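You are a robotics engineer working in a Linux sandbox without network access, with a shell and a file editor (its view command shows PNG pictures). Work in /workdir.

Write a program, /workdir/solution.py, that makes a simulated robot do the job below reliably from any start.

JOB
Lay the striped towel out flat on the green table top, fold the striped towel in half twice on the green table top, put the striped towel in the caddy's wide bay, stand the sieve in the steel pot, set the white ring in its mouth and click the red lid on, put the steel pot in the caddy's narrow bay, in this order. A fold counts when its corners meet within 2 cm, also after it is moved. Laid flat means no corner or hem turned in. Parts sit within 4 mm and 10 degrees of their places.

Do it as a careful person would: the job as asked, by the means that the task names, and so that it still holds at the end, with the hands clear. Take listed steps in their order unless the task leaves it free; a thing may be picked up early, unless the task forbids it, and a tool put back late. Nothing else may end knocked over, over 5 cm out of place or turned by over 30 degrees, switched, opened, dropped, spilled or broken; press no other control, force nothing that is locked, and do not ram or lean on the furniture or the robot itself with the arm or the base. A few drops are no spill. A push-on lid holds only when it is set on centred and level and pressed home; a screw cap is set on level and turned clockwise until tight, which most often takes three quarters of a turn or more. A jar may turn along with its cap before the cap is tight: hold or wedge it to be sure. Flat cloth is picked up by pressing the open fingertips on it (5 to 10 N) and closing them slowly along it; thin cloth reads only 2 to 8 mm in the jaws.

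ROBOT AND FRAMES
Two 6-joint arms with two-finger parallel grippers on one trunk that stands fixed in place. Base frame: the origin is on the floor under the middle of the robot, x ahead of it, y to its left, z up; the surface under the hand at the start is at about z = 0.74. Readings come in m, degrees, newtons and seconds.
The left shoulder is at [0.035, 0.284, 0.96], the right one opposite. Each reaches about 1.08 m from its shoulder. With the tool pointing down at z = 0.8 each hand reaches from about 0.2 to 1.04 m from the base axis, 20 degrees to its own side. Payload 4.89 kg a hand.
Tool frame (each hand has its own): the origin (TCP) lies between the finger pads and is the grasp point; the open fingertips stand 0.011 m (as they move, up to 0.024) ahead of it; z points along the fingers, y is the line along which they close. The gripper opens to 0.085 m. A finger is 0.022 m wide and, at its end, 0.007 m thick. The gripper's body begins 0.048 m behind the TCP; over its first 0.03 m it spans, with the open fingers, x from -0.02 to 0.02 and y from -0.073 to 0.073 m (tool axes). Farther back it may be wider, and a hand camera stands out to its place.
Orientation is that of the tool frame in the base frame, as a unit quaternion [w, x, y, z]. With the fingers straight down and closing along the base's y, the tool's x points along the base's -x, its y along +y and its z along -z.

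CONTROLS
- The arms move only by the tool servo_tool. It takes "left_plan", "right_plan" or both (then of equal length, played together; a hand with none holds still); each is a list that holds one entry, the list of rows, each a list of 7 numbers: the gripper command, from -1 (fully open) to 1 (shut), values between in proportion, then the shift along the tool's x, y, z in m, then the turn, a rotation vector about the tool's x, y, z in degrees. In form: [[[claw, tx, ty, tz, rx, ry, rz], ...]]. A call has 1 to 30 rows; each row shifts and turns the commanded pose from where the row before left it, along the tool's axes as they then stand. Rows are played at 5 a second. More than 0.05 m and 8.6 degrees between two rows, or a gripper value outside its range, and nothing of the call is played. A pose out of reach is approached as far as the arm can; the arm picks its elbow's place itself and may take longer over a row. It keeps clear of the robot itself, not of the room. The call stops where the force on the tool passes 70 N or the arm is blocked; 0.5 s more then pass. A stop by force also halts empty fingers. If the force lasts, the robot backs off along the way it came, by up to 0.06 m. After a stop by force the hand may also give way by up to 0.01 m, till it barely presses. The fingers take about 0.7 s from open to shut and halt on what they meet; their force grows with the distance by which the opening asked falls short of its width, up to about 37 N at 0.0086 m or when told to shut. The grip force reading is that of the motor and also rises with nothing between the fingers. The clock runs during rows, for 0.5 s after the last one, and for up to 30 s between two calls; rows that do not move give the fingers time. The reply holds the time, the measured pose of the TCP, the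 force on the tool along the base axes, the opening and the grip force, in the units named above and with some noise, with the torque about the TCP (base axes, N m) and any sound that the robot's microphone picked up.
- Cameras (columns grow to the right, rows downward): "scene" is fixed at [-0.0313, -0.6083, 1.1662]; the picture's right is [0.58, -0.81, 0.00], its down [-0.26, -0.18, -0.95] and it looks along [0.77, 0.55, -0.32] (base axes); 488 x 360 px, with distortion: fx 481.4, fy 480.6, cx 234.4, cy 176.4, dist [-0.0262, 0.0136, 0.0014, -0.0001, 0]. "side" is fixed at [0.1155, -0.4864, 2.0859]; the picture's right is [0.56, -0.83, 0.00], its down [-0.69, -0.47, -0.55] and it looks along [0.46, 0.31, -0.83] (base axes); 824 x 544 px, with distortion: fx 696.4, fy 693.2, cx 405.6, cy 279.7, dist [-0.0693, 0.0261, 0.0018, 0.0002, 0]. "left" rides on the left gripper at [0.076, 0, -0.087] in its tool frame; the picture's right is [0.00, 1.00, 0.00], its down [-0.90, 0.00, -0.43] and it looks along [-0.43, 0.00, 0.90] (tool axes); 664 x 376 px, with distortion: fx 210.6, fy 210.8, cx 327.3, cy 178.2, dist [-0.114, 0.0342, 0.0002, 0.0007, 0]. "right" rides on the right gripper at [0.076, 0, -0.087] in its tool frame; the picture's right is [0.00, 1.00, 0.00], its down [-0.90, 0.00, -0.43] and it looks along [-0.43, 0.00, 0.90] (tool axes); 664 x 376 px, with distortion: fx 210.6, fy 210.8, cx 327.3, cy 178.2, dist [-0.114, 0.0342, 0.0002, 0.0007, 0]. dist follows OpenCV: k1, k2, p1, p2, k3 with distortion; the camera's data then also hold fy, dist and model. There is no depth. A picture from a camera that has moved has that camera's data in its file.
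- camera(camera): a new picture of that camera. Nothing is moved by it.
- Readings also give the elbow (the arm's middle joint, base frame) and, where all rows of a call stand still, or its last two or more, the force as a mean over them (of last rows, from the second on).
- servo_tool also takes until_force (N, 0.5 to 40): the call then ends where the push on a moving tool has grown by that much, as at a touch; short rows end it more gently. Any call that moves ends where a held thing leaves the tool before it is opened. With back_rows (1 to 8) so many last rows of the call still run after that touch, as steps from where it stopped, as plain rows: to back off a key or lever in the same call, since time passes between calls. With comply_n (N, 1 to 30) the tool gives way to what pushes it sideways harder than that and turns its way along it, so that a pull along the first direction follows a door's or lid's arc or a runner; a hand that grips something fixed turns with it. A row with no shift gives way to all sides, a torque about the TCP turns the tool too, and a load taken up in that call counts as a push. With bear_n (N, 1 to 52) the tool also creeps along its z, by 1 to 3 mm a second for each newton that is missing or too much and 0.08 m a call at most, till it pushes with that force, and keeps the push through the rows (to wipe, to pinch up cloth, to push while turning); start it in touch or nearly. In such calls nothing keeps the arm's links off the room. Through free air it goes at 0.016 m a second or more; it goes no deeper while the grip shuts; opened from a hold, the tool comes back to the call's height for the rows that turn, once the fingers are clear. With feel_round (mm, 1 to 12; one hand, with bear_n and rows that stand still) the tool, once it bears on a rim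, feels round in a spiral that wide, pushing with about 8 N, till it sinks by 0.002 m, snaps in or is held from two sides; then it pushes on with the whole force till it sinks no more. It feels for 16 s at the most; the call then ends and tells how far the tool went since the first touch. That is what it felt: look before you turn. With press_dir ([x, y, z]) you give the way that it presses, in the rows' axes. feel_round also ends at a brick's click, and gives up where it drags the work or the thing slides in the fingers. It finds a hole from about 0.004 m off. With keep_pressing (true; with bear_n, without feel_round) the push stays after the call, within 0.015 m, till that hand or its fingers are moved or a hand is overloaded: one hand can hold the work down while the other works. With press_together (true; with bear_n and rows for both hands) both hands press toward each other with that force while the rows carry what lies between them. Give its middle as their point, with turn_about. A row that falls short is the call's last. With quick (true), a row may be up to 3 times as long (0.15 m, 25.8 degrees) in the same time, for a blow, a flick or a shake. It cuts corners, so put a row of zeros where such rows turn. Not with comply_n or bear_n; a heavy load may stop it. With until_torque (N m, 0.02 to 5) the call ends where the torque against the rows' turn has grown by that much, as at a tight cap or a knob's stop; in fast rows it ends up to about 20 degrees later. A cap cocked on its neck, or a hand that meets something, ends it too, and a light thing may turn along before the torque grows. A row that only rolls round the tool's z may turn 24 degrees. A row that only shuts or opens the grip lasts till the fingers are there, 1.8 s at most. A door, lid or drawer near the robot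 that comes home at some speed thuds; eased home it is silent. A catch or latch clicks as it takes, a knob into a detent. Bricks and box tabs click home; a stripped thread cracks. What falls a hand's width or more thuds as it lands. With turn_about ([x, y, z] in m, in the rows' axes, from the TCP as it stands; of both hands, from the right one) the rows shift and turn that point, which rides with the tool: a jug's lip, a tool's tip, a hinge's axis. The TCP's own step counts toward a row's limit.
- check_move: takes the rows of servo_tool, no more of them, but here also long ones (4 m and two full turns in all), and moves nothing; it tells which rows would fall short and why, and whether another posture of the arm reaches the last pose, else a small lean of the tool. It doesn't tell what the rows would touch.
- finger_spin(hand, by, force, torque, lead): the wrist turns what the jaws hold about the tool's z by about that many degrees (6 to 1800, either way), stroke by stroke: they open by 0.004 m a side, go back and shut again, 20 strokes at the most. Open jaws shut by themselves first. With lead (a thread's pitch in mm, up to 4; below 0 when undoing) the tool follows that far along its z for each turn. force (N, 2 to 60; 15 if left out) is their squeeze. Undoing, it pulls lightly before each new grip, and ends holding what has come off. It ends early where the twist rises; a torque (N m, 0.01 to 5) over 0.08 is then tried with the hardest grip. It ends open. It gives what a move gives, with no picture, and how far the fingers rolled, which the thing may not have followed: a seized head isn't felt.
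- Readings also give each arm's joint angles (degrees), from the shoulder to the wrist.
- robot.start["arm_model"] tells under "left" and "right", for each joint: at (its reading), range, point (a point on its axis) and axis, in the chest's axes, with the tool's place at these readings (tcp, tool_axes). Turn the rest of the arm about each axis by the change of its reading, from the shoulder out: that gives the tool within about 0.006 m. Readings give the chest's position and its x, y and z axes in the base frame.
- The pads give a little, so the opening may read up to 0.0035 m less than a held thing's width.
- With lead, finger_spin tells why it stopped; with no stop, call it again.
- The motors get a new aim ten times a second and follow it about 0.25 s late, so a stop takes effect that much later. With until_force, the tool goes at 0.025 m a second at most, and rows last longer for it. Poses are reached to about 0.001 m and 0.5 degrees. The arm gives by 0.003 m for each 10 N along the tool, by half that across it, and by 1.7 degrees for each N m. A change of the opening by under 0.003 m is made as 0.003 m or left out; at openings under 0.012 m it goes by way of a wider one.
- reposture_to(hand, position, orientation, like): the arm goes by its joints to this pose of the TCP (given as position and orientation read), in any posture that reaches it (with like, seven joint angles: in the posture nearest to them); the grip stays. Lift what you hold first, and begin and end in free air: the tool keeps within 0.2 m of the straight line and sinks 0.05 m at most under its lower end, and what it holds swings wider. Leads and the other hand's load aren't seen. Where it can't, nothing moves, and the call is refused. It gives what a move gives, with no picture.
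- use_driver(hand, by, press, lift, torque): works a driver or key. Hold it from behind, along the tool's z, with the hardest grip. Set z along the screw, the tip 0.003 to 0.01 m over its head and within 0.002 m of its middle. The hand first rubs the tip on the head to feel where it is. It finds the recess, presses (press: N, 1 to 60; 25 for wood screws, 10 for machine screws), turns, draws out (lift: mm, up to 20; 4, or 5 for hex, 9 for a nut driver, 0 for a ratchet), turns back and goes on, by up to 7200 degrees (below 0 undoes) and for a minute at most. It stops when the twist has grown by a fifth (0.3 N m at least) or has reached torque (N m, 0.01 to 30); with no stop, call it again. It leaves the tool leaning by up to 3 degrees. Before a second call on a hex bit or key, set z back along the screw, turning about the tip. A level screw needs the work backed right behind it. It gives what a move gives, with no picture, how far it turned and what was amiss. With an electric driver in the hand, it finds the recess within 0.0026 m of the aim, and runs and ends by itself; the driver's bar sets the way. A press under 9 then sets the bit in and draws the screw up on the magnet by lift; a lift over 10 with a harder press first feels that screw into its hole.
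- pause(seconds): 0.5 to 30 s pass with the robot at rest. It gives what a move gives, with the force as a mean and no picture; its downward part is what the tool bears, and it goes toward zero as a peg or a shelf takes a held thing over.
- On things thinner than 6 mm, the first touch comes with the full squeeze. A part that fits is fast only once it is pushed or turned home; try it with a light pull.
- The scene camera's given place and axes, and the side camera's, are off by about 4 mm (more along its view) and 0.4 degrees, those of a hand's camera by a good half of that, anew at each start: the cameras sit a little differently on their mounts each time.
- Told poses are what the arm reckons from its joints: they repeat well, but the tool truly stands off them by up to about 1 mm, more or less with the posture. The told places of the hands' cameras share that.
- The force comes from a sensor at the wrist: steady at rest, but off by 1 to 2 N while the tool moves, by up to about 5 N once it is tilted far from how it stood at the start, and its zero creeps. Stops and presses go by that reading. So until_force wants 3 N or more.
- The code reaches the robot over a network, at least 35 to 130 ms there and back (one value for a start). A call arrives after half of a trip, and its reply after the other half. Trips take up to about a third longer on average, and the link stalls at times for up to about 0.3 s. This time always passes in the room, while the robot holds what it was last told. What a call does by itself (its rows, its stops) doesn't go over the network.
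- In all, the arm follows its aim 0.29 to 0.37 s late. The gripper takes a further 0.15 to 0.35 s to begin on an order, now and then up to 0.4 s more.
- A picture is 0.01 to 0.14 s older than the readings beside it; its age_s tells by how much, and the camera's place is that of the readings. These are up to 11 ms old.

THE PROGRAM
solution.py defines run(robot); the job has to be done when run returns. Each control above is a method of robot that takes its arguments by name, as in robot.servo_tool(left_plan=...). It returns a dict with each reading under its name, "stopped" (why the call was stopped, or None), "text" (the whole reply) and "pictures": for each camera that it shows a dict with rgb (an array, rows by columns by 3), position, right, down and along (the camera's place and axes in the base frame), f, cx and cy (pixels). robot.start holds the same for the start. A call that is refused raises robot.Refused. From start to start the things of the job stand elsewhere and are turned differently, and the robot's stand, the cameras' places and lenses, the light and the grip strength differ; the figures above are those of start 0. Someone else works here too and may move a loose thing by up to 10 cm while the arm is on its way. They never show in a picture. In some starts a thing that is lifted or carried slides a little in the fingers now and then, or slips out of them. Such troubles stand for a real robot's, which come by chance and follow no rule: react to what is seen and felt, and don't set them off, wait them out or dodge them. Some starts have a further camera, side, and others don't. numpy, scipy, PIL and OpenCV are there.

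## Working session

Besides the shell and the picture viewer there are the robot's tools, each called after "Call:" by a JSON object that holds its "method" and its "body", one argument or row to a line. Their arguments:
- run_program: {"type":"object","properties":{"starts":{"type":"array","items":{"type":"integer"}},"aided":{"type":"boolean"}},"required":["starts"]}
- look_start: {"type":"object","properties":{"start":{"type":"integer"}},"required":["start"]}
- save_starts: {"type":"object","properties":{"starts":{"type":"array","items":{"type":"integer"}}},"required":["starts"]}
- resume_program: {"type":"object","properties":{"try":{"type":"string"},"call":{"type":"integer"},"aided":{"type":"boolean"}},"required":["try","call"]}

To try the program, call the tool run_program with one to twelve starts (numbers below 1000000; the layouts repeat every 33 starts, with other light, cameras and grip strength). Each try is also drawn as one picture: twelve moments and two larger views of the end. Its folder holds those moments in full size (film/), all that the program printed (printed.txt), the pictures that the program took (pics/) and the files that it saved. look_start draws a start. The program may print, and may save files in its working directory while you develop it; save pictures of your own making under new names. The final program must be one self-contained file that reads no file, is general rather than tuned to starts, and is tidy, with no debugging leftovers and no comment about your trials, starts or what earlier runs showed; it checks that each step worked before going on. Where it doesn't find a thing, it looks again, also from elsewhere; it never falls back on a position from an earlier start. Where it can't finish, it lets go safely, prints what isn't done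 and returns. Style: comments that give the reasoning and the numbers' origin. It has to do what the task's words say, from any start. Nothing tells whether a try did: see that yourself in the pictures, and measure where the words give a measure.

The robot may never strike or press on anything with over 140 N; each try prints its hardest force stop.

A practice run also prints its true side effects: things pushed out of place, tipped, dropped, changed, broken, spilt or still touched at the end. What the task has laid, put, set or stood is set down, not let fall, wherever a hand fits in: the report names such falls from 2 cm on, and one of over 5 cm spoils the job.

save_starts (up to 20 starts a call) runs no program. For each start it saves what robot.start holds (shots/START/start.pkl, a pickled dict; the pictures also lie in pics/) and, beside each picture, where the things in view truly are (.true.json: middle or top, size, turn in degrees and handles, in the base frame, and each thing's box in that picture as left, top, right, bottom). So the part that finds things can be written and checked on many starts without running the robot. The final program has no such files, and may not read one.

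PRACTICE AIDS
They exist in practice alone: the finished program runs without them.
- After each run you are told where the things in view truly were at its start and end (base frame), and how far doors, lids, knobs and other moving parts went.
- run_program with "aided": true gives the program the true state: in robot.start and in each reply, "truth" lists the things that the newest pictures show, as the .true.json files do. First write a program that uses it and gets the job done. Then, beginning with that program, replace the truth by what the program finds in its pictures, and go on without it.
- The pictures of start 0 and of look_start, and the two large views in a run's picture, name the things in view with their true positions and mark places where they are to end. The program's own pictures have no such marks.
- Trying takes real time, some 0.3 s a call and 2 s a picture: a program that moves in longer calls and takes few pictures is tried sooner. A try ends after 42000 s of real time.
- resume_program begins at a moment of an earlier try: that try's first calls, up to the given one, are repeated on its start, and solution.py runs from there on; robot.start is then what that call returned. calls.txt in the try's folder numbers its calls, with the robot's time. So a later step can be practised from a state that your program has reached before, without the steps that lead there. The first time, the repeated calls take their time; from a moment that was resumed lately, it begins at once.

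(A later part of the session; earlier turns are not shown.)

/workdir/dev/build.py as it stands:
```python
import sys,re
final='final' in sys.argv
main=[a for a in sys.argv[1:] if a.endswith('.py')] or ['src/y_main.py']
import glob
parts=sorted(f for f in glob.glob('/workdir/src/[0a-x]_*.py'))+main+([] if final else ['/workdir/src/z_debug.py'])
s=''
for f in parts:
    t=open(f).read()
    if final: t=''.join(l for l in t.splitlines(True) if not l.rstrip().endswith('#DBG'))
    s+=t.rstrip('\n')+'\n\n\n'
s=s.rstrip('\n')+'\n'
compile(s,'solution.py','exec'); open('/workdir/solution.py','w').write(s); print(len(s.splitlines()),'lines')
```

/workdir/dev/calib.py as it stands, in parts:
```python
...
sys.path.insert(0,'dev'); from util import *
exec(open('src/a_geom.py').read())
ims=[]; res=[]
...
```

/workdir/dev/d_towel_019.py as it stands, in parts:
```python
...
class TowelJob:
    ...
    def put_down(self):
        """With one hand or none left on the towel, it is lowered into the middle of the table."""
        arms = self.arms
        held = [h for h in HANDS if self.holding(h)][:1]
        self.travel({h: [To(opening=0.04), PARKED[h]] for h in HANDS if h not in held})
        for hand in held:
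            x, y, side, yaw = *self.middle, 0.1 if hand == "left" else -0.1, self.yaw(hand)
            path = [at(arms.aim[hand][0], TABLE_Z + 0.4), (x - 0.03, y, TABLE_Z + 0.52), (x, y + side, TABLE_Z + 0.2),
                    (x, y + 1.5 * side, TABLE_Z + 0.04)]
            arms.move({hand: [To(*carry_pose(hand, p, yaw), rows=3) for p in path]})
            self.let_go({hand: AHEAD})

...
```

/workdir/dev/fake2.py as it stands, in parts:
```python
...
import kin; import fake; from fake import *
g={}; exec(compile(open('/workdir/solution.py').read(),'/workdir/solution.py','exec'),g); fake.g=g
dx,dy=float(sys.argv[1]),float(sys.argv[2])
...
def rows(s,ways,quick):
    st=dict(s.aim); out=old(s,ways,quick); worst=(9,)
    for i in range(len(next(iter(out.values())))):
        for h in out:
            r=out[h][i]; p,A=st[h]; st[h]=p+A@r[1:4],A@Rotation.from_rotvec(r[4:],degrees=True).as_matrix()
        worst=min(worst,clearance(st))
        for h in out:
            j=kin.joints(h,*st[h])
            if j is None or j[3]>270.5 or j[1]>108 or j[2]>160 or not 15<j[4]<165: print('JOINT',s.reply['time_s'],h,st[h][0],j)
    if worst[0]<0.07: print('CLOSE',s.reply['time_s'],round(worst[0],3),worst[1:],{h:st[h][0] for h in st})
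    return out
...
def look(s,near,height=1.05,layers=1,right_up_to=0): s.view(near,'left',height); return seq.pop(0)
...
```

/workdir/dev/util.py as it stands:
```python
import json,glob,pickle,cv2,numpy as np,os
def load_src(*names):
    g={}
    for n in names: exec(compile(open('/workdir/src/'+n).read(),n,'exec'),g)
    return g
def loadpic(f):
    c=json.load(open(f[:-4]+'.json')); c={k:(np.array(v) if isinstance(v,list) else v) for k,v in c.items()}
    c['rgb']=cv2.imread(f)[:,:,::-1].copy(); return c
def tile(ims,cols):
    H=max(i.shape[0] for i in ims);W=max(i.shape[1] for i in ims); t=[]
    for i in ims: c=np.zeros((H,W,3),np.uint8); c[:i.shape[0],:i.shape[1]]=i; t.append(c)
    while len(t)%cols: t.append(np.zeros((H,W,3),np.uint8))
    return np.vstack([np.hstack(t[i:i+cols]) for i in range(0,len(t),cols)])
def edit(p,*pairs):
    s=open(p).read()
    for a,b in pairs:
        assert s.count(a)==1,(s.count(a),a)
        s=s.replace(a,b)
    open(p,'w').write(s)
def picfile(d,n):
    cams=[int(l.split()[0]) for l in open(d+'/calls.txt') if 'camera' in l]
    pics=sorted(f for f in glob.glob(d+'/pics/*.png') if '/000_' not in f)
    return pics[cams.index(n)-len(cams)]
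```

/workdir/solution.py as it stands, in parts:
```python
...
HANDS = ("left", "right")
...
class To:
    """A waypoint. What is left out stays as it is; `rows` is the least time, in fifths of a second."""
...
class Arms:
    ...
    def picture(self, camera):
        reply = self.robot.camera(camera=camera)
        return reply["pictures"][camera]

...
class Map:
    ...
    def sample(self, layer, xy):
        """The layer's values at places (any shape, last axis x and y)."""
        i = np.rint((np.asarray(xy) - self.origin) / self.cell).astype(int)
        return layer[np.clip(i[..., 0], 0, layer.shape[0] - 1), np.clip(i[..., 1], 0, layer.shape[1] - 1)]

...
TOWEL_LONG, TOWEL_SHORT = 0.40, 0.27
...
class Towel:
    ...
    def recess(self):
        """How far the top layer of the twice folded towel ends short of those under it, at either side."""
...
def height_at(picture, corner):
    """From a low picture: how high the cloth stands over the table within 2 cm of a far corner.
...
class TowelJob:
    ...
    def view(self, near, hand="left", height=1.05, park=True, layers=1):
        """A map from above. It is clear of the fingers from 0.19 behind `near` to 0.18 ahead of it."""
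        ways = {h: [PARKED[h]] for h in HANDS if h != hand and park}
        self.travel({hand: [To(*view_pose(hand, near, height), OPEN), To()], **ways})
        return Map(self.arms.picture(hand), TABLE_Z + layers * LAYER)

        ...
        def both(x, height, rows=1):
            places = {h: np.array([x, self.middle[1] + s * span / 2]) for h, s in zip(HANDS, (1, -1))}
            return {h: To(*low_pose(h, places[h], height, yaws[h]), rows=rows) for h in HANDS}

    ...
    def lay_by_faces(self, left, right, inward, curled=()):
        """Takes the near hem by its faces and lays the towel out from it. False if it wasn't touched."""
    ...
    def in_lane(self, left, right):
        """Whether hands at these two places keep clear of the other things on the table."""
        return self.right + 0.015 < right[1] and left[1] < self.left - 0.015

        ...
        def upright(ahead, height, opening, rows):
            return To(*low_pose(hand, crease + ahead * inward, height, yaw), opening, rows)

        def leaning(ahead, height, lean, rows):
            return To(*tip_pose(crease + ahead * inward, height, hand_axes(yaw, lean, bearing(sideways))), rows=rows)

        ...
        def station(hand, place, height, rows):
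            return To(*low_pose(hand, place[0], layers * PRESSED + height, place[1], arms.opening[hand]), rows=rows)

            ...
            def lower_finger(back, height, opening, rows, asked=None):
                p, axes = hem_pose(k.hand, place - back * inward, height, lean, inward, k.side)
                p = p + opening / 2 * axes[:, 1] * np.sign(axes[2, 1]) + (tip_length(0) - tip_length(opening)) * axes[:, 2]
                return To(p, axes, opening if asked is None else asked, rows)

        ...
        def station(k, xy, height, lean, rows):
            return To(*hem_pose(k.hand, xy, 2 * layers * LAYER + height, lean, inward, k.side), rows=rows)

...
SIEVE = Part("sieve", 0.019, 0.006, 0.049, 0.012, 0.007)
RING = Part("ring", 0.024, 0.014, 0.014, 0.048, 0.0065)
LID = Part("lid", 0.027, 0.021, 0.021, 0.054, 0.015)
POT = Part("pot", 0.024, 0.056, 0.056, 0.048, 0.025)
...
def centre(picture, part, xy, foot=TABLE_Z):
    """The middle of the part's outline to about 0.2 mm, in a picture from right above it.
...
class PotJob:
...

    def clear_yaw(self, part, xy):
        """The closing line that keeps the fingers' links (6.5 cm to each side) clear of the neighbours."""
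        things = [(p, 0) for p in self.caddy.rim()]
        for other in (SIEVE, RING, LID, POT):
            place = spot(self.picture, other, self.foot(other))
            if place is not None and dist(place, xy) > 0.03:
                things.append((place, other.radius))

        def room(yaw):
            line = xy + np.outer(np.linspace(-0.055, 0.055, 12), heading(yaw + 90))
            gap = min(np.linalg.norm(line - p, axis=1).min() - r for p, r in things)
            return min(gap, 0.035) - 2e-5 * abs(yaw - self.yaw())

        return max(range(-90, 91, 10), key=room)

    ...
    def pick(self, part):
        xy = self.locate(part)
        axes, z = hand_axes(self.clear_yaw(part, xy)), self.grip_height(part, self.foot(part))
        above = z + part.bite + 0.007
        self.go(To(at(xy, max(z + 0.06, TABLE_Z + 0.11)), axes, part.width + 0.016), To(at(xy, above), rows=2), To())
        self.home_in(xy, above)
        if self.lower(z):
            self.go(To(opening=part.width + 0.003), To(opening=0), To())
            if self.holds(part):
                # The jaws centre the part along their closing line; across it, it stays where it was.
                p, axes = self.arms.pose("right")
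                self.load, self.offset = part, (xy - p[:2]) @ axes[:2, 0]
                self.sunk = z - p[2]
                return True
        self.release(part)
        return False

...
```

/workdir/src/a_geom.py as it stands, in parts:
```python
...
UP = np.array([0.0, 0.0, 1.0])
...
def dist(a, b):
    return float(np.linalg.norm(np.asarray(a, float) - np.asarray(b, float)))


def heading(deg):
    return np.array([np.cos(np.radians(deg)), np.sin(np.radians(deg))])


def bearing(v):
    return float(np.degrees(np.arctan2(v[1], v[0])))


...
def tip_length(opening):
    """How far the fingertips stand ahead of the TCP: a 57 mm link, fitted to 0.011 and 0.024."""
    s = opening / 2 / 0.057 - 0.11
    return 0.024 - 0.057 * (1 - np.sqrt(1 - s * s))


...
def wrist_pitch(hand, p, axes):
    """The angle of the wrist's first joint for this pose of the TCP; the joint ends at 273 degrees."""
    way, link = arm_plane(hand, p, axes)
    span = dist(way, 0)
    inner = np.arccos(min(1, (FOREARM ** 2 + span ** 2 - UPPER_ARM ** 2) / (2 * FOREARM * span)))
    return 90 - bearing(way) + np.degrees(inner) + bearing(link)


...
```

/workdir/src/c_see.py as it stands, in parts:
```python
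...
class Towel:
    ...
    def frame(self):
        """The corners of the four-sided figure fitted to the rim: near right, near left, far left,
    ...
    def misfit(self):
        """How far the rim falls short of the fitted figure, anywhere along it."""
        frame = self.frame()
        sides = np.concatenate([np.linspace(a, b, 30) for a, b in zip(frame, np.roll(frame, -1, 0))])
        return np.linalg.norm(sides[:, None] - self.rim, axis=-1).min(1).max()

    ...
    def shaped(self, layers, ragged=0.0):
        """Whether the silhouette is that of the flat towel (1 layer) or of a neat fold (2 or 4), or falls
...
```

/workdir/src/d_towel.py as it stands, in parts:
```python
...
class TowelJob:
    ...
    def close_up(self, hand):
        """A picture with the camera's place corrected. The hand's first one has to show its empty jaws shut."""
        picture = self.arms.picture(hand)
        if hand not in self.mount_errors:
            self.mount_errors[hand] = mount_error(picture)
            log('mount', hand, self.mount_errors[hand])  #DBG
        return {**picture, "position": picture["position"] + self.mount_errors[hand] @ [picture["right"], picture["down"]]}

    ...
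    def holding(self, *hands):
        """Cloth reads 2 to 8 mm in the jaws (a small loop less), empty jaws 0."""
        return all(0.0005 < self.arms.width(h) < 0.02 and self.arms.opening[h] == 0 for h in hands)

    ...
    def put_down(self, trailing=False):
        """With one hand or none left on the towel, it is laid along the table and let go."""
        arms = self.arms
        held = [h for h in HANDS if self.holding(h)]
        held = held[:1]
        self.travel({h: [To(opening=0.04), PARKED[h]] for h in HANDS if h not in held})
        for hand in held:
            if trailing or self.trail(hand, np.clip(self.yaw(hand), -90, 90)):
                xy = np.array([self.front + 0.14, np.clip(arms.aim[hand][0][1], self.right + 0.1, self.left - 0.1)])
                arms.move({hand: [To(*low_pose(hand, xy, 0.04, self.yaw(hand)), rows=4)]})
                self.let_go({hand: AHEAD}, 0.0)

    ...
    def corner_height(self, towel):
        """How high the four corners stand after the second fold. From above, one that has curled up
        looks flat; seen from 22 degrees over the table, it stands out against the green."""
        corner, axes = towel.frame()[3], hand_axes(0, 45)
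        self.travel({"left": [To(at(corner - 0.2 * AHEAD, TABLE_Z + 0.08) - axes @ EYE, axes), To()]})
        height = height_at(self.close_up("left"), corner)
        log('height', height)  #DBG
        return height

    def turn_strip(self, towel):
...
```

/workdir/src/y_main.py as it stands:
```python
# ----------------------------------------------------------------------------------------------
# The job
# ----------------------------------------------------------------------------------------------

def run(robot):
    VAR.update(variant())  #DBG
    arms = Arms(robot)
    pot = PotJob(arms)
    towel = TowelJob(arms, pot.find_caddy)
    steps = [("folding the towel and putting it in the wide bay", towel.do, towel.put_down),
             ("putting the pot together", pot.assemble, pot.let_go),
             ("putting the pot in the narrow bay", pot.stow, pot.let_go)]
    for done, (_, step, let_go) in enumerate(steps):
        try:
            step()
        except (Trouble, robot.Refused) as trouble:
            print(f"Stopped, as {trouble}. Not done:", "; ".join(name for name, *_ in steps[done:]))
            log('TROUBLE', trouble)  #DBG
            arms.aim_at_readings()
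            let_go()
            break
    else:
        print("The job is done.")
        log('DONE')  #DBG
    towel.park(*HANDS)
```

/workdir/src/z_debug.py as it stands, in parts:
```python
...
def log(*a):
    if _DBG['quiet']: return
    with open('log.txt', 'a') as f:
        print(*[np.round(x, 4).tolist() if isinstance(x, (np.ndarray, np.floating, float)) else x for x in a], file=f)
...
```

```bash
cd /workdir && cat > /tmp/c357.py <<'E'
import sys; sys.path.insert(0,'/workdir/dev')
from util import *
g=load_src('a_geom.py','b_move.py','c_see.py')
d='runs/052_start357'
cams=[int(l.split()[0]) for l in open(d+'/calls.txt') if 'camera' in l]
print(cams[:40])
n=[c for c in cams if 124<=c<=130]
ims=[]
for c in n:
    p=loadpic(picfile(d,c))
    v=g['Map'](p,0.744); t=g['Towel'](v)
    if not t.found: continue
    fr=t.frame(); s=np.linalg.norm(fr-np.roll(fr,-1,0),axis=1)
    print(c,s.round(4),t.misfit(),t.shaped(2),t.whole)
    im=cv2.resize(v.rgb[30:200,200:500,::-1],None,fx=3,fy=3)
    ims.append(im)
cv2.imwrite('dev/m.png',tile(ims,1))
E
python3 /tmp/c357.py; sed -n 215,235p runs/052_start357/log.txt | cut -c1-260
```

```text
[2, 4, 11, 20, 30, 32, 40, 48, 57, 60, 61, 67, 68, 70, 71, 77, 83, 85, 86, 92, 93, 95, 96, 102, 105, 106, 112, 113, 115, 116, 118, 119, 121, 122, 124, 125, 128, 135, 144, 152]
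release right [0.7593, -0.0176] -24.0
[120] t=235.2 +2.5 7 rows  | l [0.7688, 0.3147, 0.7765] e=[-1.3, 0.6, 0.0] F=[0.8, -0.6, -0.6] w=0.0016 | r [0.7679, -0.0186, 0.7767] e=[-1.0, -1.0, -0.9] F=[-0.2, -0.2, 0.7] w=0.0016
[121] cam left
   TRUE [[0.77, -0.056, 0.766], [0.773, -0.057, 0.752], [0.773, 0.353, 0.742], [0.766, 0.348, 0.768]] open 0.5 top 0.774 d01,23,03,12,02,13 [14, 27, 404, 410, 410, 405]
[122] cam right
   TRUE [[0.77, -0.056, 0.766], [0.773, -0.057, 0.752], [0.773, 0.353, 0.742], [0.766, 0.348, 0.768]] open 0.5 top 0.774 d01,23,03,12,02,13 [14, 27, 404, 410, 410, 405]
[123] t=238.4 +3.2 8 rows  | l [0.7973, 0.3144, 0.8266] e=[-0.8, 0.3, 0.1] F=[0.4, -0.4, -1.4] w=0.0195 | r [0.7962, -0.0182, 0.8267] e=[-0.7, -0.6, -0.9] F=[-0.4, -0.7, 0.6] w=0.0195
[124] cam left
   TRUE [[0.776, -0.058, 0.746], [0.775, -0.059, 0.745], [0.773, 0.353, 0.742], [0.77, 0.349, 0.743]] open 0.5 top 0.774 d01,23,03,12,02,13 [2, 5, 407, 412, 411, 408]
[125] cam right
   TRUE [[0.776, -0.058, 0.746], [0.775, -0.059, 0.745], [0.773, 0.353, 0.742], [0.77, 0.349, 0.743]] open 0.5 top 0.774 d01,23,03,12,02,13 [2, 5, 407, 412, 411, 408]
[126] t=241.8 +3.4 12 rows  | l [0.7675, 0.3454, 0.8178] e=[-1.1, -0.1, 0.1] F=[-0.2, -0.4, -0.7] w=0.0 | r [0.7645, -0.0493, 0.8165] e=[-1.1, -0.4, -1.2] F=[0.2, 0.0, 0.0] w=0.0
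[127] t=244.2 +2.4 7 rows {'quick': True} | l [0.7386, 0.1388, 1.0199] e=[-0.9, -0.4, -0.1] F=[-0.2, -0.1, 0.1] w=0.085 | r [0.6191, -0.2505, 1.0201] e=[-0.9, -0.5, 0.1] F=[0.5, 0.3, 0.1] w=0.085
[128] cam left
   TRUE [[0.776, -0.058, 0.746], [0.775, -0.06, 0.745], [0.773, 0.353, 0.742], [0.77, 0.349, 0.743]] open 0.5 top 0.774 d01,23,03,12,02,13 [2, 5, 407, 413, 411, 409]
shape? 1 [0.1422, 0.1422, 0.4175, 0.4316] 0.016 0.001
FOLD1
shape? 2 [0.1422, 0.1422, 0.4175, 0.4316] 0.016 0.001
hang [0.6378, -0.0678] 1.0
[129] t=247.1 +2.9 9 rows {'quick': True} | l [0.6525, -0.0519, 0.8306] e=[-0.2, -0.3, -1.2] F=[-0.2, 0.2, 0.1] w=0.0437
[130] t=248.5 +1.4 3 rows  | l [0.6529, -0.0521, 0.7665] e=[0.2, -0.5, -0.3] F=[-0.1, -0.1, 0.6] w=0.0437Traceback (most recent call last):
  File "/tmp/c357.py", line 14, in <module>
    print(c,s.round(4),t.misfit(),t.shaped(2),t.whole)
                                  ~~~~~~~~^^^
  File "c_see.py", line 292, in shaped
NameError: name 'log' is not defined
```

```bash
cd /workdir && sed -i "s/^d='runs/g['log']=lambda *a,**k:None; g['VAR']={}\nd='runs/; s/124<=c<=130/c==128/" /tmp/c357.py && python3 /tmp/c357.py | tail -3; grep -h "^shape? 2" runs/052_start*/log.txt | awk '{print}' | head -60
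```

```text
[2, 4, 11, 20, 30, 32, 40, 48, 57, 60, 61, 67, 68, 70, 71, 77, 83, 85, 86, 92, 93, 95, 96, 102, 105, 106, 112, 113, 115, 116, 118, 119, 121, 122, 124, 125, 128, 135, 144, 152]
128 [0.4316 0.1422 0.4175 0.1422] 0.016016043291519507 False True
shape? 2 [0.136, 0.1361, 0.4053, 0.4138] 0.0055 0.0029
shape? 2 [0.1365, 0.1378, 0.4088, 0.4154] 0.0056 0.0018
shape? 2 [0.1351, 0.1382, 0.2014, 0.2053] 0.0046 0.0026
shape? 2 [0.1364, 0.1412, 0.417, 0.4229] 0.006 0.0031
shape? 2 [0.1398, 0.1398, 0.418, 0.4204] 0.0067 0.0035
shape? 2 [0.1368, 0.1419, 0.2107, 0.2153] 0.0037 0.0062
shape? 2 [0.1351, 0.1387, 0.407, 0.4144] 0.0042 0.0028
shape? 2 [0.1401, 0.1405, 0.4103, 0.416] 0.0032 0.0017
shape? 2 [0.1348, 0.1379, 0.2061, 0.2076] 0.0065 0.0034
shape? 2 [0.1422, 0.1422, 0.4175, 0.4316] 0.016 0.001
shape? 2 [0.1407, 0.1444, 0.4244, 0.429] 0.0054 0.003
shape? 2 [0.1405, 0.1429, 0.4231, 0.4237] 0.0063 0.0013
shape? 2 [0.1414, 0.1457, 0.2096, 0.2187] 0.011 0.0023
shape? 2 [0.1354, 0.1385, 0.4103, 0.417] 0.003 0.001
shape? 2 [0.1394, 0.1397, 0.4128, 0.4165] 0.0047 0.0015
shape? 2 [0.1381, 0.1407, 0.2017, 0.2085] 0.0056 0.0032
shape? 2 [0.1395, 0.1405, 0.4078, 0.4209] 0.0062 0.0031
shape? 2 [0.1393, 0.1401, 0.4134, 0.4178] 0.0051 0.0023
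shape? 2 [0.1366, 0.1398, 0.2003, 0.2115] 0.0092 0.0044
shape? 2 [0.138, 0.1381, 0.4147, 0.4227] 0.0065 0.001
shape? 2 [0.1381, 0.1392, 0.4132, 0.4167] 0.007 0.0009
shape? 2 [0.1393, 0.1408, 0.2067, 0.2121] 0.007 0.0046
shape? 2 [0.134, 0.1417, 0.4059, 0.4117] 0.0101 0.0031
shape? 2 [0.1377, 0.1383, 0.4089, 0.4164] 0.006 0.004
shape? 2 [0.1397, 0.1403, 0.1995, 0.2122] 0.0086 0.0039
shape? 2 [0.1602, 0.1638, 0.2336, 0.3106] 0.0687 0.0882
shape? 2 [0.1399, 0.1401, 0.4169, 0.4224] 0.0064 0.001
shape? 2 [0.1397, 0.1411, 0.4171, 0.4197] 0.0055 0.0021
shape? 2 [0.1404, 0.1416, 0.2043, 0.2179] 0.0048 0.0088
shape? 2 [0.137, 0.1407, 0.4134, 0.417] 0.0049 0.0028
shape? 2 [0.1397, 0.1397, 0.4177, 0.419] 0.0062 0.0038
shape? 2 [0.1369, 0.1402, 0.2067, 0.2075] 0.0049 0.0054
shape? 2 [0.1341, 0.1426, 0.4089, 0.4165] 0.0064 0.001
shape? 2 [0.1381, 0.139, 0.4108, 0.4193] 0.0059 0.0026
shape? 2 [0.1345, 0.142, 0.2062, 0.2074] 0.0046 0.0028
shape? 2 [0.1368, 0.1368, 0.4076, 0.4156] 0.0049 0.0009
shape? 2 [0.1376, 0.1377, 0.4138, 0.4146] 0.0044 0.0011
shape? 2 [0.1362, 0.1371, 0.2024, 0.2033] 0.0038 0.0041
```

View /workdir/dev/m.png

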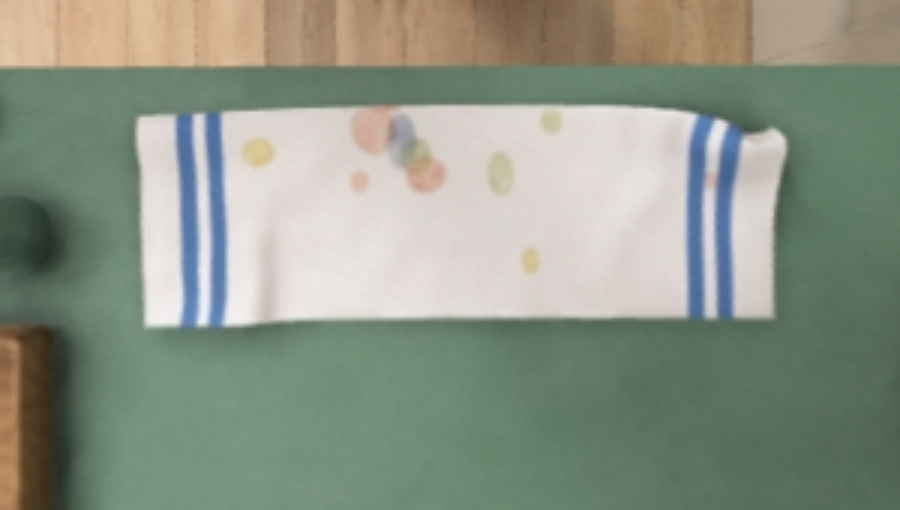

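```bash
cd /workdir && python3 - <<'E'
import sys; sys.path.insert(0,'dev')
from util import edit
edit('src/d_towel.py',
('''        height = height_at(self.close_up("left"), corner)
        log('height', height)  #DBG
        return height
''','''        return height_at(self.close_up("left"), corner)
'''),
('''        held = [h for h in HANDS if self.holding(h)]
        held = held[:1]
''','''        held = [h for h in HANDS if self.holding(h)][:1]
'''))
E
python3 dev/fake2.py 0 0 2>&1 | tail -4
python3 dev/build.py final
python3 - <<'E'
import ast,re,builtins,collections
s=open('/workdir/solution.py').read(); t=ast.parse(s)
names=collections.Counter(re.findall(r'[A-Za-z_][A-Za-z_0-9]*',re.sub(r'#.*','',s)))
defs=[n.name for n in ast.walk(t) if isinstance(n,(ast.FunctionDef,ast.ClassDef))]
print('defs used once:',[d for d in defs if names[d]<2])
tops=[x.id for n in t.body if isinstance(n,ast.Assign) for tg in n.targets for x in ast.walk(tg) if isinstance(x,ast.Name)]
print('consts used once:',[d for d in tops if names[d]<2])
glob=set(tops)|{n.name for n in t.body if isinstance(n,(ast.FunctionDef,ast.ClassDef))}|{'cv2','np','Rotation'}|set(dir(builtins))
def check(f):
    st={x.id for x in ast.walk(f) if isinstance(x,ast.Name) and isinstance(x.ctx,ast.Store)}
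    args={x.arg for x in ast.walk(f) if isinstance(x,ast.arg)}
    inner={x.name for x in ast.walk(f) if isinstance(x,ast.FunctionDef)}|{x.name for x in ast.walk(f) if isinstance(x,ast.ExceptHandler) and x.name}
    ld={x.id for x in ast.walk(f) if isinstance(x,ast.Name) and isinstance(x.ctx,ast.Load)}
    u=(st|args)-ld-{'_','self'}
    if u: print(f.name,'unused',u)
    m=ld-st-args-inner-glob
    if m: print(f.name,'undefined',m)
for n in t.body:
    if isinstance(n,ast.FunctionDef): check(n)
    if isinstance(n,ast.ClassDef):
        for f in n.body:
            if isinstance(f,ast.FunctionDef): check(f)
at=collections.defaultdict(set)
for x in ast.walk(t):
    if isinstance(x,ast.Attribute): at[x.attr].add(type(x.ctx).__name__)
print('attrs only stored:',[a for a,c in at.items() if c=={'Store'}])
print('longest line',max(map(len,s.splitlines())))
E
grep -nE "log\(|VAR|dbg|DBG|truth|open\(|import |print\(|trial|start [0-9]|run [0-9]" solution.py; grep -nP "\s+$" solution.py | head; awk 'NF==0{c++; if(c>2) print NR} NF>0{c=0}' solution.py; head -8 solution.py
```

```text
WRIST 74.9 right [0.81810198 0.01401737 0.89749855] 20 16
WRIST 74.9 right [0.82428917 0.00859545 0.89119903] 11 19
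WRIST 74.9 right [0.83047635 0.00317353 0.88489951] 2 23
The job is done.
1873 lines
defs used once: []
consts used once: []
clear_yaw unused {'part'}
attrs only stored: []
longest line 152
1:import cv2
2:import numpy as np
3:from scipy.spatial.transform import Rotation
326:        top = (g > 0.1) & (w < 0.25) & (li > np.log(50)) & (free > 0)
338:        r, g, b = np.moveaxis(np.log(cv2.GaussianBlur(rgb.astype(np.float32), (0, 0), 0.6) + 4), -1, 0)
1867:            print(f"Stopped, as {trouble}. Not done:", "; ".join(name for name, *_ in steps[done:]))
1872:        print("The job is done.")
import cv2
import numpy as np
from scipy.spatial.transform import Rotation

# ----------------------------------------------------------------------------------------------
# Geometry. Lengths are in m, angles in degrees, all in the base frame.
# ----------------------------------------------------------------------------------------------
```

```bash
cd /workdir && grep -n "WRIST" -B6 -A3 dev/fake2.py dev/fake*.py | head -60; python3 dev/fake2.py 0 0 2>&1 | cut -c1-100 | awk '{k=$1" "$3; if(k!=p) print; p=k}' | head -30; python3 dev/build.py final; awk 'length>130{print FILENAME": "FNR": "length}' solution.py
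```

```text
dev/fake.py-3-from util import *
dev/fake.py-4-from scipy.spatial.transform import Rotation
dev/fake.py-5-def check(h,p,A,t,w):
dev/fake.py-6-    if not g['reaches'](h,p,A,0.009): print('REACH',t,h,p)
dev/fake.py-7-    al=g['heading'](g['arm_heading'](h,p-0.242*A[:,2])); ax=g['at'](g['across'](al),0); d=g['unit'](np.cross(A[:,2],ax))
dev/fake.py-8-    q6=np.degrees(np.arctan2(d@A[:,1],-d@A[:,0])); q5=np.degrees(np.arccos(A[:,2]@ax))
dev/fake.py:9:    if abs(q6)>160 or not 25<q5<155: print('WRIST',t,h,p,round(q6),round(q5))
dev/fake.py-10-    for name,pt,m in (('cam',(0.076,0,-0.087),0.04),('link',(0,0.068,-0.07),0.01),('link',(0,-0.068,-0.07),0.01)):
dev/fake.py-11-        x=p+A@pt
dev/fake.py-12-        if x[0]>0.6-m and x[2]<0.74+m: print('LOW',name,t,h,x)
WRIST 30.4 right [0.72157845 0.01063435 0.89152903] 22 22
WRIST 44.9 left [0.72688175 0.28596636 0.89756803] 54 156
WRIST 74.9 right [0.82337425 0.01060322 0.89147772] 12 22
The job is done.
1873 lines
solution.py: 601: 137
solution.py: 1039: 140
solution.py: 1045: 131
solution.py: 1165: 151
solution.py: 1177: 150
solution.py: 1257: 148
solution.py: 1355: 152
```

```bash
cd /workdir && cp solution.py /tmp/before.py && awk 'length>120{print FNR": "$0}' solution.py
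```

```text
225:                 end = [old if new is None else np.asarray(new, float) for old, new in zip(start, (to.p, to.axes, to.opening))]
479:         own = np.unique(self.view.sample(labels, corner.xy + points[:, :1] * corner.short + points[:, 1:] * corner.long))
555:         return fits and self.misfit() < {1: 0.01, 2: 0.013, 4: 0.017}[layers] + ragged and (layers < 4 or self.recess() < 0.016)
601:     cloth = max(blobs(view.cloth() & (view.xy[..., 0] > front), 0.0005 / view.cell ** 2), key=lambda b: (b & behind).sum(), default=None)
796:         return {**picture, "position": picture["position"] + self.mount_errors[hand] @ [picture["right"], picture["down"]]}
954:         out = [both(self.front - 0.07, 0.26), both(self.front - 0.06, 0.1, 4)] if span > 0.32 else [both(self.front + 0.05, 0.42)]
976:         if clean and inward[0] > 0.95 and self.in_lane(left.xy, right.xy) and self.lay_by_faces(left.xy, right.xy, inward):
981:             self.lay({p.hand: p.yaw + swing for p in pinches}, dist(pinches[0].anchor, pinches[1].anchor), stretch=not clean)
1035:         arms.move({hand: [upright(0, 0.02, 0.044, 2), upright(0, 0.005, 0.044, 2), To(), To(opening=0, rows=5), To(rows=4)]})
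1039:             arms.move({hand: [upright(0.02, 0.06, 0, 3), bent, To(rows=5), leaning(0.04, 0.08, 45, 1), leaning(-0.003, 0.02, 30, 4), To()]})
1045:         return towel.shaped(1, ragged) and near_left[1] - near_right[1] > 0.95 * TOWEL_LONG and self.in_lane(near_left, near_right)
1106:         arms.move({h: [station(h, path[0], -0.001, 1), To(rows=2)] + [station(h, p, -0.001, 3) for p in path[1:]] + [To()]
1165:             lean = next(a for a in range(flattest, 0, -2) if wrist_pitch(k.hand, *hem_pose(k.hand, place - 0.03 * inward, 0, a, inward, k.side)) < 268)
1169:                 p = p + opening / 2 * axes[:, 1] * np.sign(axes[2, 1]) + (tip_length(0) - tip_length(opening)) * axes[:, 2]
1177:             shut[k.hand] = [To(opening=2 / 3 * wide, rows=2), lower_finger(0, 0.001, wide / 3, 4, 0), lower_finger(0, layers * LAYER / 2, 0, 2), To()]
1203:         arms.move({h: [To(opening=0.02), To(), To(arms.aim[h][0] + way, rows=4), To(arms.aim[h][0] + way + 0.05 * UP, rows=2)]
1257:                             for back, height, rows in ((0.055, 0.04, 3), (0.055, 0.011, 2), (0.035, 0.005, 2), (0.008, 0.005, 2), (0.008, 0.05, 2))]
1264:             towel = self.look(np.array([self.front + 0.135, towel.centre[1]]), 1.02 if layers == 1 else 0.98, 2 * layers)
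1355:             arms.move({"right": [station(0.22, hang + 0.005, 5, 4), station(0.18, 0.17, 10, 4), station(0.117, 0.13, 15, 4), station(0.06, 0.09, 22, 4),
1455:     colour, r = {SIEVE: other, POT: other, LID: view.seen & view.red, RING: grey & (view.light > -0.1)}[part], part.radius
1546:         corners = [self.centre + CADDY_SIZE / 2 ** 0.5 * heading(bearing(self.narrow_side) + a) for a in range(45, 406, 90)]
1624:             if aimed is not None and xy is not None and dist(xy, aimed) < 0.012 and dist(xy, picture["position"][:2]) < 0.04:
```

```bash
cd /workdir && python3 - <<'E'
import sys; sys.path.insert(0,'dev')
from util import edit
import glob
def ed(a,b):
    fs=[f for f in glob.glob('src/[a-y]_*.py') if a in open(f).read()]
    assert len(fs)==1,(fs,a)
    edit(fs[0],(a,b))
def brk(before,after,indent):
    ed(before+' '+after, before+'\n'+' '*indent+after)
brk('end = [old if new is None else np.asarray(new, float)','for old, new in zip(start',23)
brk('own = np.unique(self.view.sample(labels,','corner.xy + points[:, :1] * corner.short',41)
ed('return fits and self.misfit() < {1: 0.01, 2: 0.013, 4: 0.017}[layers] + ragged and (layers < 4 or self.recess() < 0.016)',
   'return (fits and self.misfit() < {1: 0.01, 2: 0.013, 4: 0.017}[layers] + ragged\n                and (layers < 4 or self.recess() < 0.016))')
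brk('> front), 0.0005 / view.cell ** 2),','key=lambda b: (b & behind)',16)
brk('return {**picture,','"position": picture["position"] + self.mount',16)
ed('out = [both(self.front - 0.07, 0.26), both(self.front - 0.06, 0.1, 4)] if span > 0.32 else [both(self.front + 0.05, 0.42)]',
   'out = ([both(self.front - 0.07, 0.26), both(self.front - 0.06, 0.1, 4)] if span > 0.32\n               else [both(self.front + 0.05, 0.42)])')
ed('if clean and inward[0] > 0.95 and self.in_lane(left.xy, right.xy) and self.lay_by_faces(left.xy, right.xy, inward):',
   'if (clean and inward[0] > 0.95 and self.in_lane(left.xy, right.xy)\n                and self.lay_by_faces(left.xy, right.xy, inward)):')
brk('dist(pinches[0].anchor, pinches[1].anchor),','stretch=not clean)',21)
brk('upright(0, 0.005, 0.044, 2), To(),','To(opening=0, rows=5), To(rows=4)]',26)
brk('bent, To(rows=5),','leaning(0.04, 0.08, 45, 1)',30)
ed('return towel.shaped(1, ragged) and near_left[1] - near_right[1] > 0.95 * TOWEL_LONG and self.in_lane(near_left, near_right)',
   'return (towel.shaped(1, ragged) and near_left[1] - near_right[1] > 0.95 * TOWEL_LONG\n                and self.in_lane(near_left, near_right))')
brk('[station(h, path[0], -0.001, 1), To(rows=2)]','+ [station(h, p, -0.001, 3)',22)
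brk('lean = next(a for a in range(flattest, 0, -2)','if wrist_pitch(',24)
ed('p = p + opening / 2 * axes[:, 1] * np.sign(axes[2, 1]) + (tip_length(0) - tip_length(opening)) * axes[:, 2]',
   'p = (p + opening / 2 * axes[:, 1] * np.sign(axes[2, 1])\n                     + (tip_length(0) - tip_length(opening)) * axes[:, 2])')
brk('lower_finger(0, 0.001, wide / 3, 4, 0),','lower_finger(0, layers',28)
ed('To(arms.aim[h][0] + way, rows=4), To(arms.aim[h][0] + way + 0.05 * UP, rows=2)]\n                   for h in hands})',
   'To(arms.aim[h][0] + way, rows=4),\n                       To(arms.aim[h][0] + way + 0.05 * UP, rows=2)] for h in hands})')
brk('(0.055, 0.011, 2), (0.035, 0.005, 2),','(0.008, 0.005, 2)',55)
brk('towel = self.look(np.array([self.front + 0.135, towel.centre[1]]),','1.02 if layers',30)
brk('station(0.18, 0.17, 10, 4),','station(0.117',33)
ed('''    colour, r = {SIEVE: other, POT: other, LID: view.seen & view.red, RING: grey & (view.light > -0.1)}[part], part.radius
''','''    colour = {SIEVE: other, POT: other, LID: view.seen & view.red, RING: grey & (view.light > -0.1)}[part]
    r = part.radius
''')
brk('heading(bearing(self.narrow_side) + a)','for a in range(45, 406, 90)]',19)
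ed('if aimed is not None and xy is not None and dist(xy, aimed) < 0.012 and dist(xy, picture["position"][:2]) < 0.04:',
   'if (aimed is not None and xy is not None and dist(xy, aimed) < 0.012\n                    and dist(xy, picture["position"][:2]) < 0.04):')
ed('def clear_yaw(self, part, xy):','def clear_yaw(self, xy):')
ed('self.clear_yaw(part, xy)','self.clear_yaw(xy)')
s=open('src/a_geom.py').read()
open('src/a_geom.py','w').write('''"""Folds the striped towel twice and lays it in the caddy's wide bay, then puts sieve, ring and lid on
the steel pot and stands that in the narrow bay.

The towel is hung by a corner, laid out from a long hem with both hands, and folded by hems that are
drawn a little over the table's edge, where they can be taken by their faces without a crease. The
round parts are measured from right above and seated by feel. Only the hand cameras are used. Every
step is checked by a look or a touch, and done over if it hasn't worked.
"""

'''+s)
E
python3 dev/fake2.py 0 0 2>&1 | tail -1; python3 dev/build.py final; awk 'length>120{print FNR": "$0}' solution.py
python3 - <<'E'
import ast,difflib
a=ast.unparse(ast.parse(open('/tmp/before.py').read())).splitlines(); b=ast.unparse(ast.parse(open('/workdir/solution.py').read())).splitlines()
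print('\n'.join(l[:170] for l in difflib.unified_diff(a,b,n=0,lineterm='')))
E
grep -n '"scene"\|"side"' solution.py; cp solution.py dev/final_053.py
```

```text
The job is done.
1903 lines
--- 
+++ 
@@ -0,0 +1,8 @@
+"""Folds the striped towel twice and lays it in the caddy's wide bay, then puts sieve, ring and lid on
+the steel pot and stands that in the narrow bay.
+
+The towel is hung by a corner, laid out from a long hem with both hands, and folded by hems that are
+drawn a little over the table's edge, where they can be taken by their faces without a crease. The
+round parts are measured from right above and seated by feel. Only the hand cameras are used. Every
+step is checked by a look or a touch, and done over if it hasn't worked.
+"""
@@ -1254 +1262,2 @@
-    colour, r = ({SIEVE: other, POT: other, LID: view.seen & view.red, RING: grey & (view.light > -0.1)}[part], part.radius)
+    colour = {SIEVE: other, POT: other, LID: view.seen & view.red, RING: grey & (view.light > -0.1)}[part]
+    r = part.radius
@@ -1427 +1436 @@
-    def clear_yaw(self, part, xy):
+    def clear_yaw(self, xy):
@@ -1468 +1477 @@
-        axes, z = (hand_axes(self.clear_yaw(part, xy)), self.grip_height(part, self.foot(part)))
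+        axes, z = (hand_axes(self.clear_yaw(xy)), self.grip_height(part, self.foot(part)))
```

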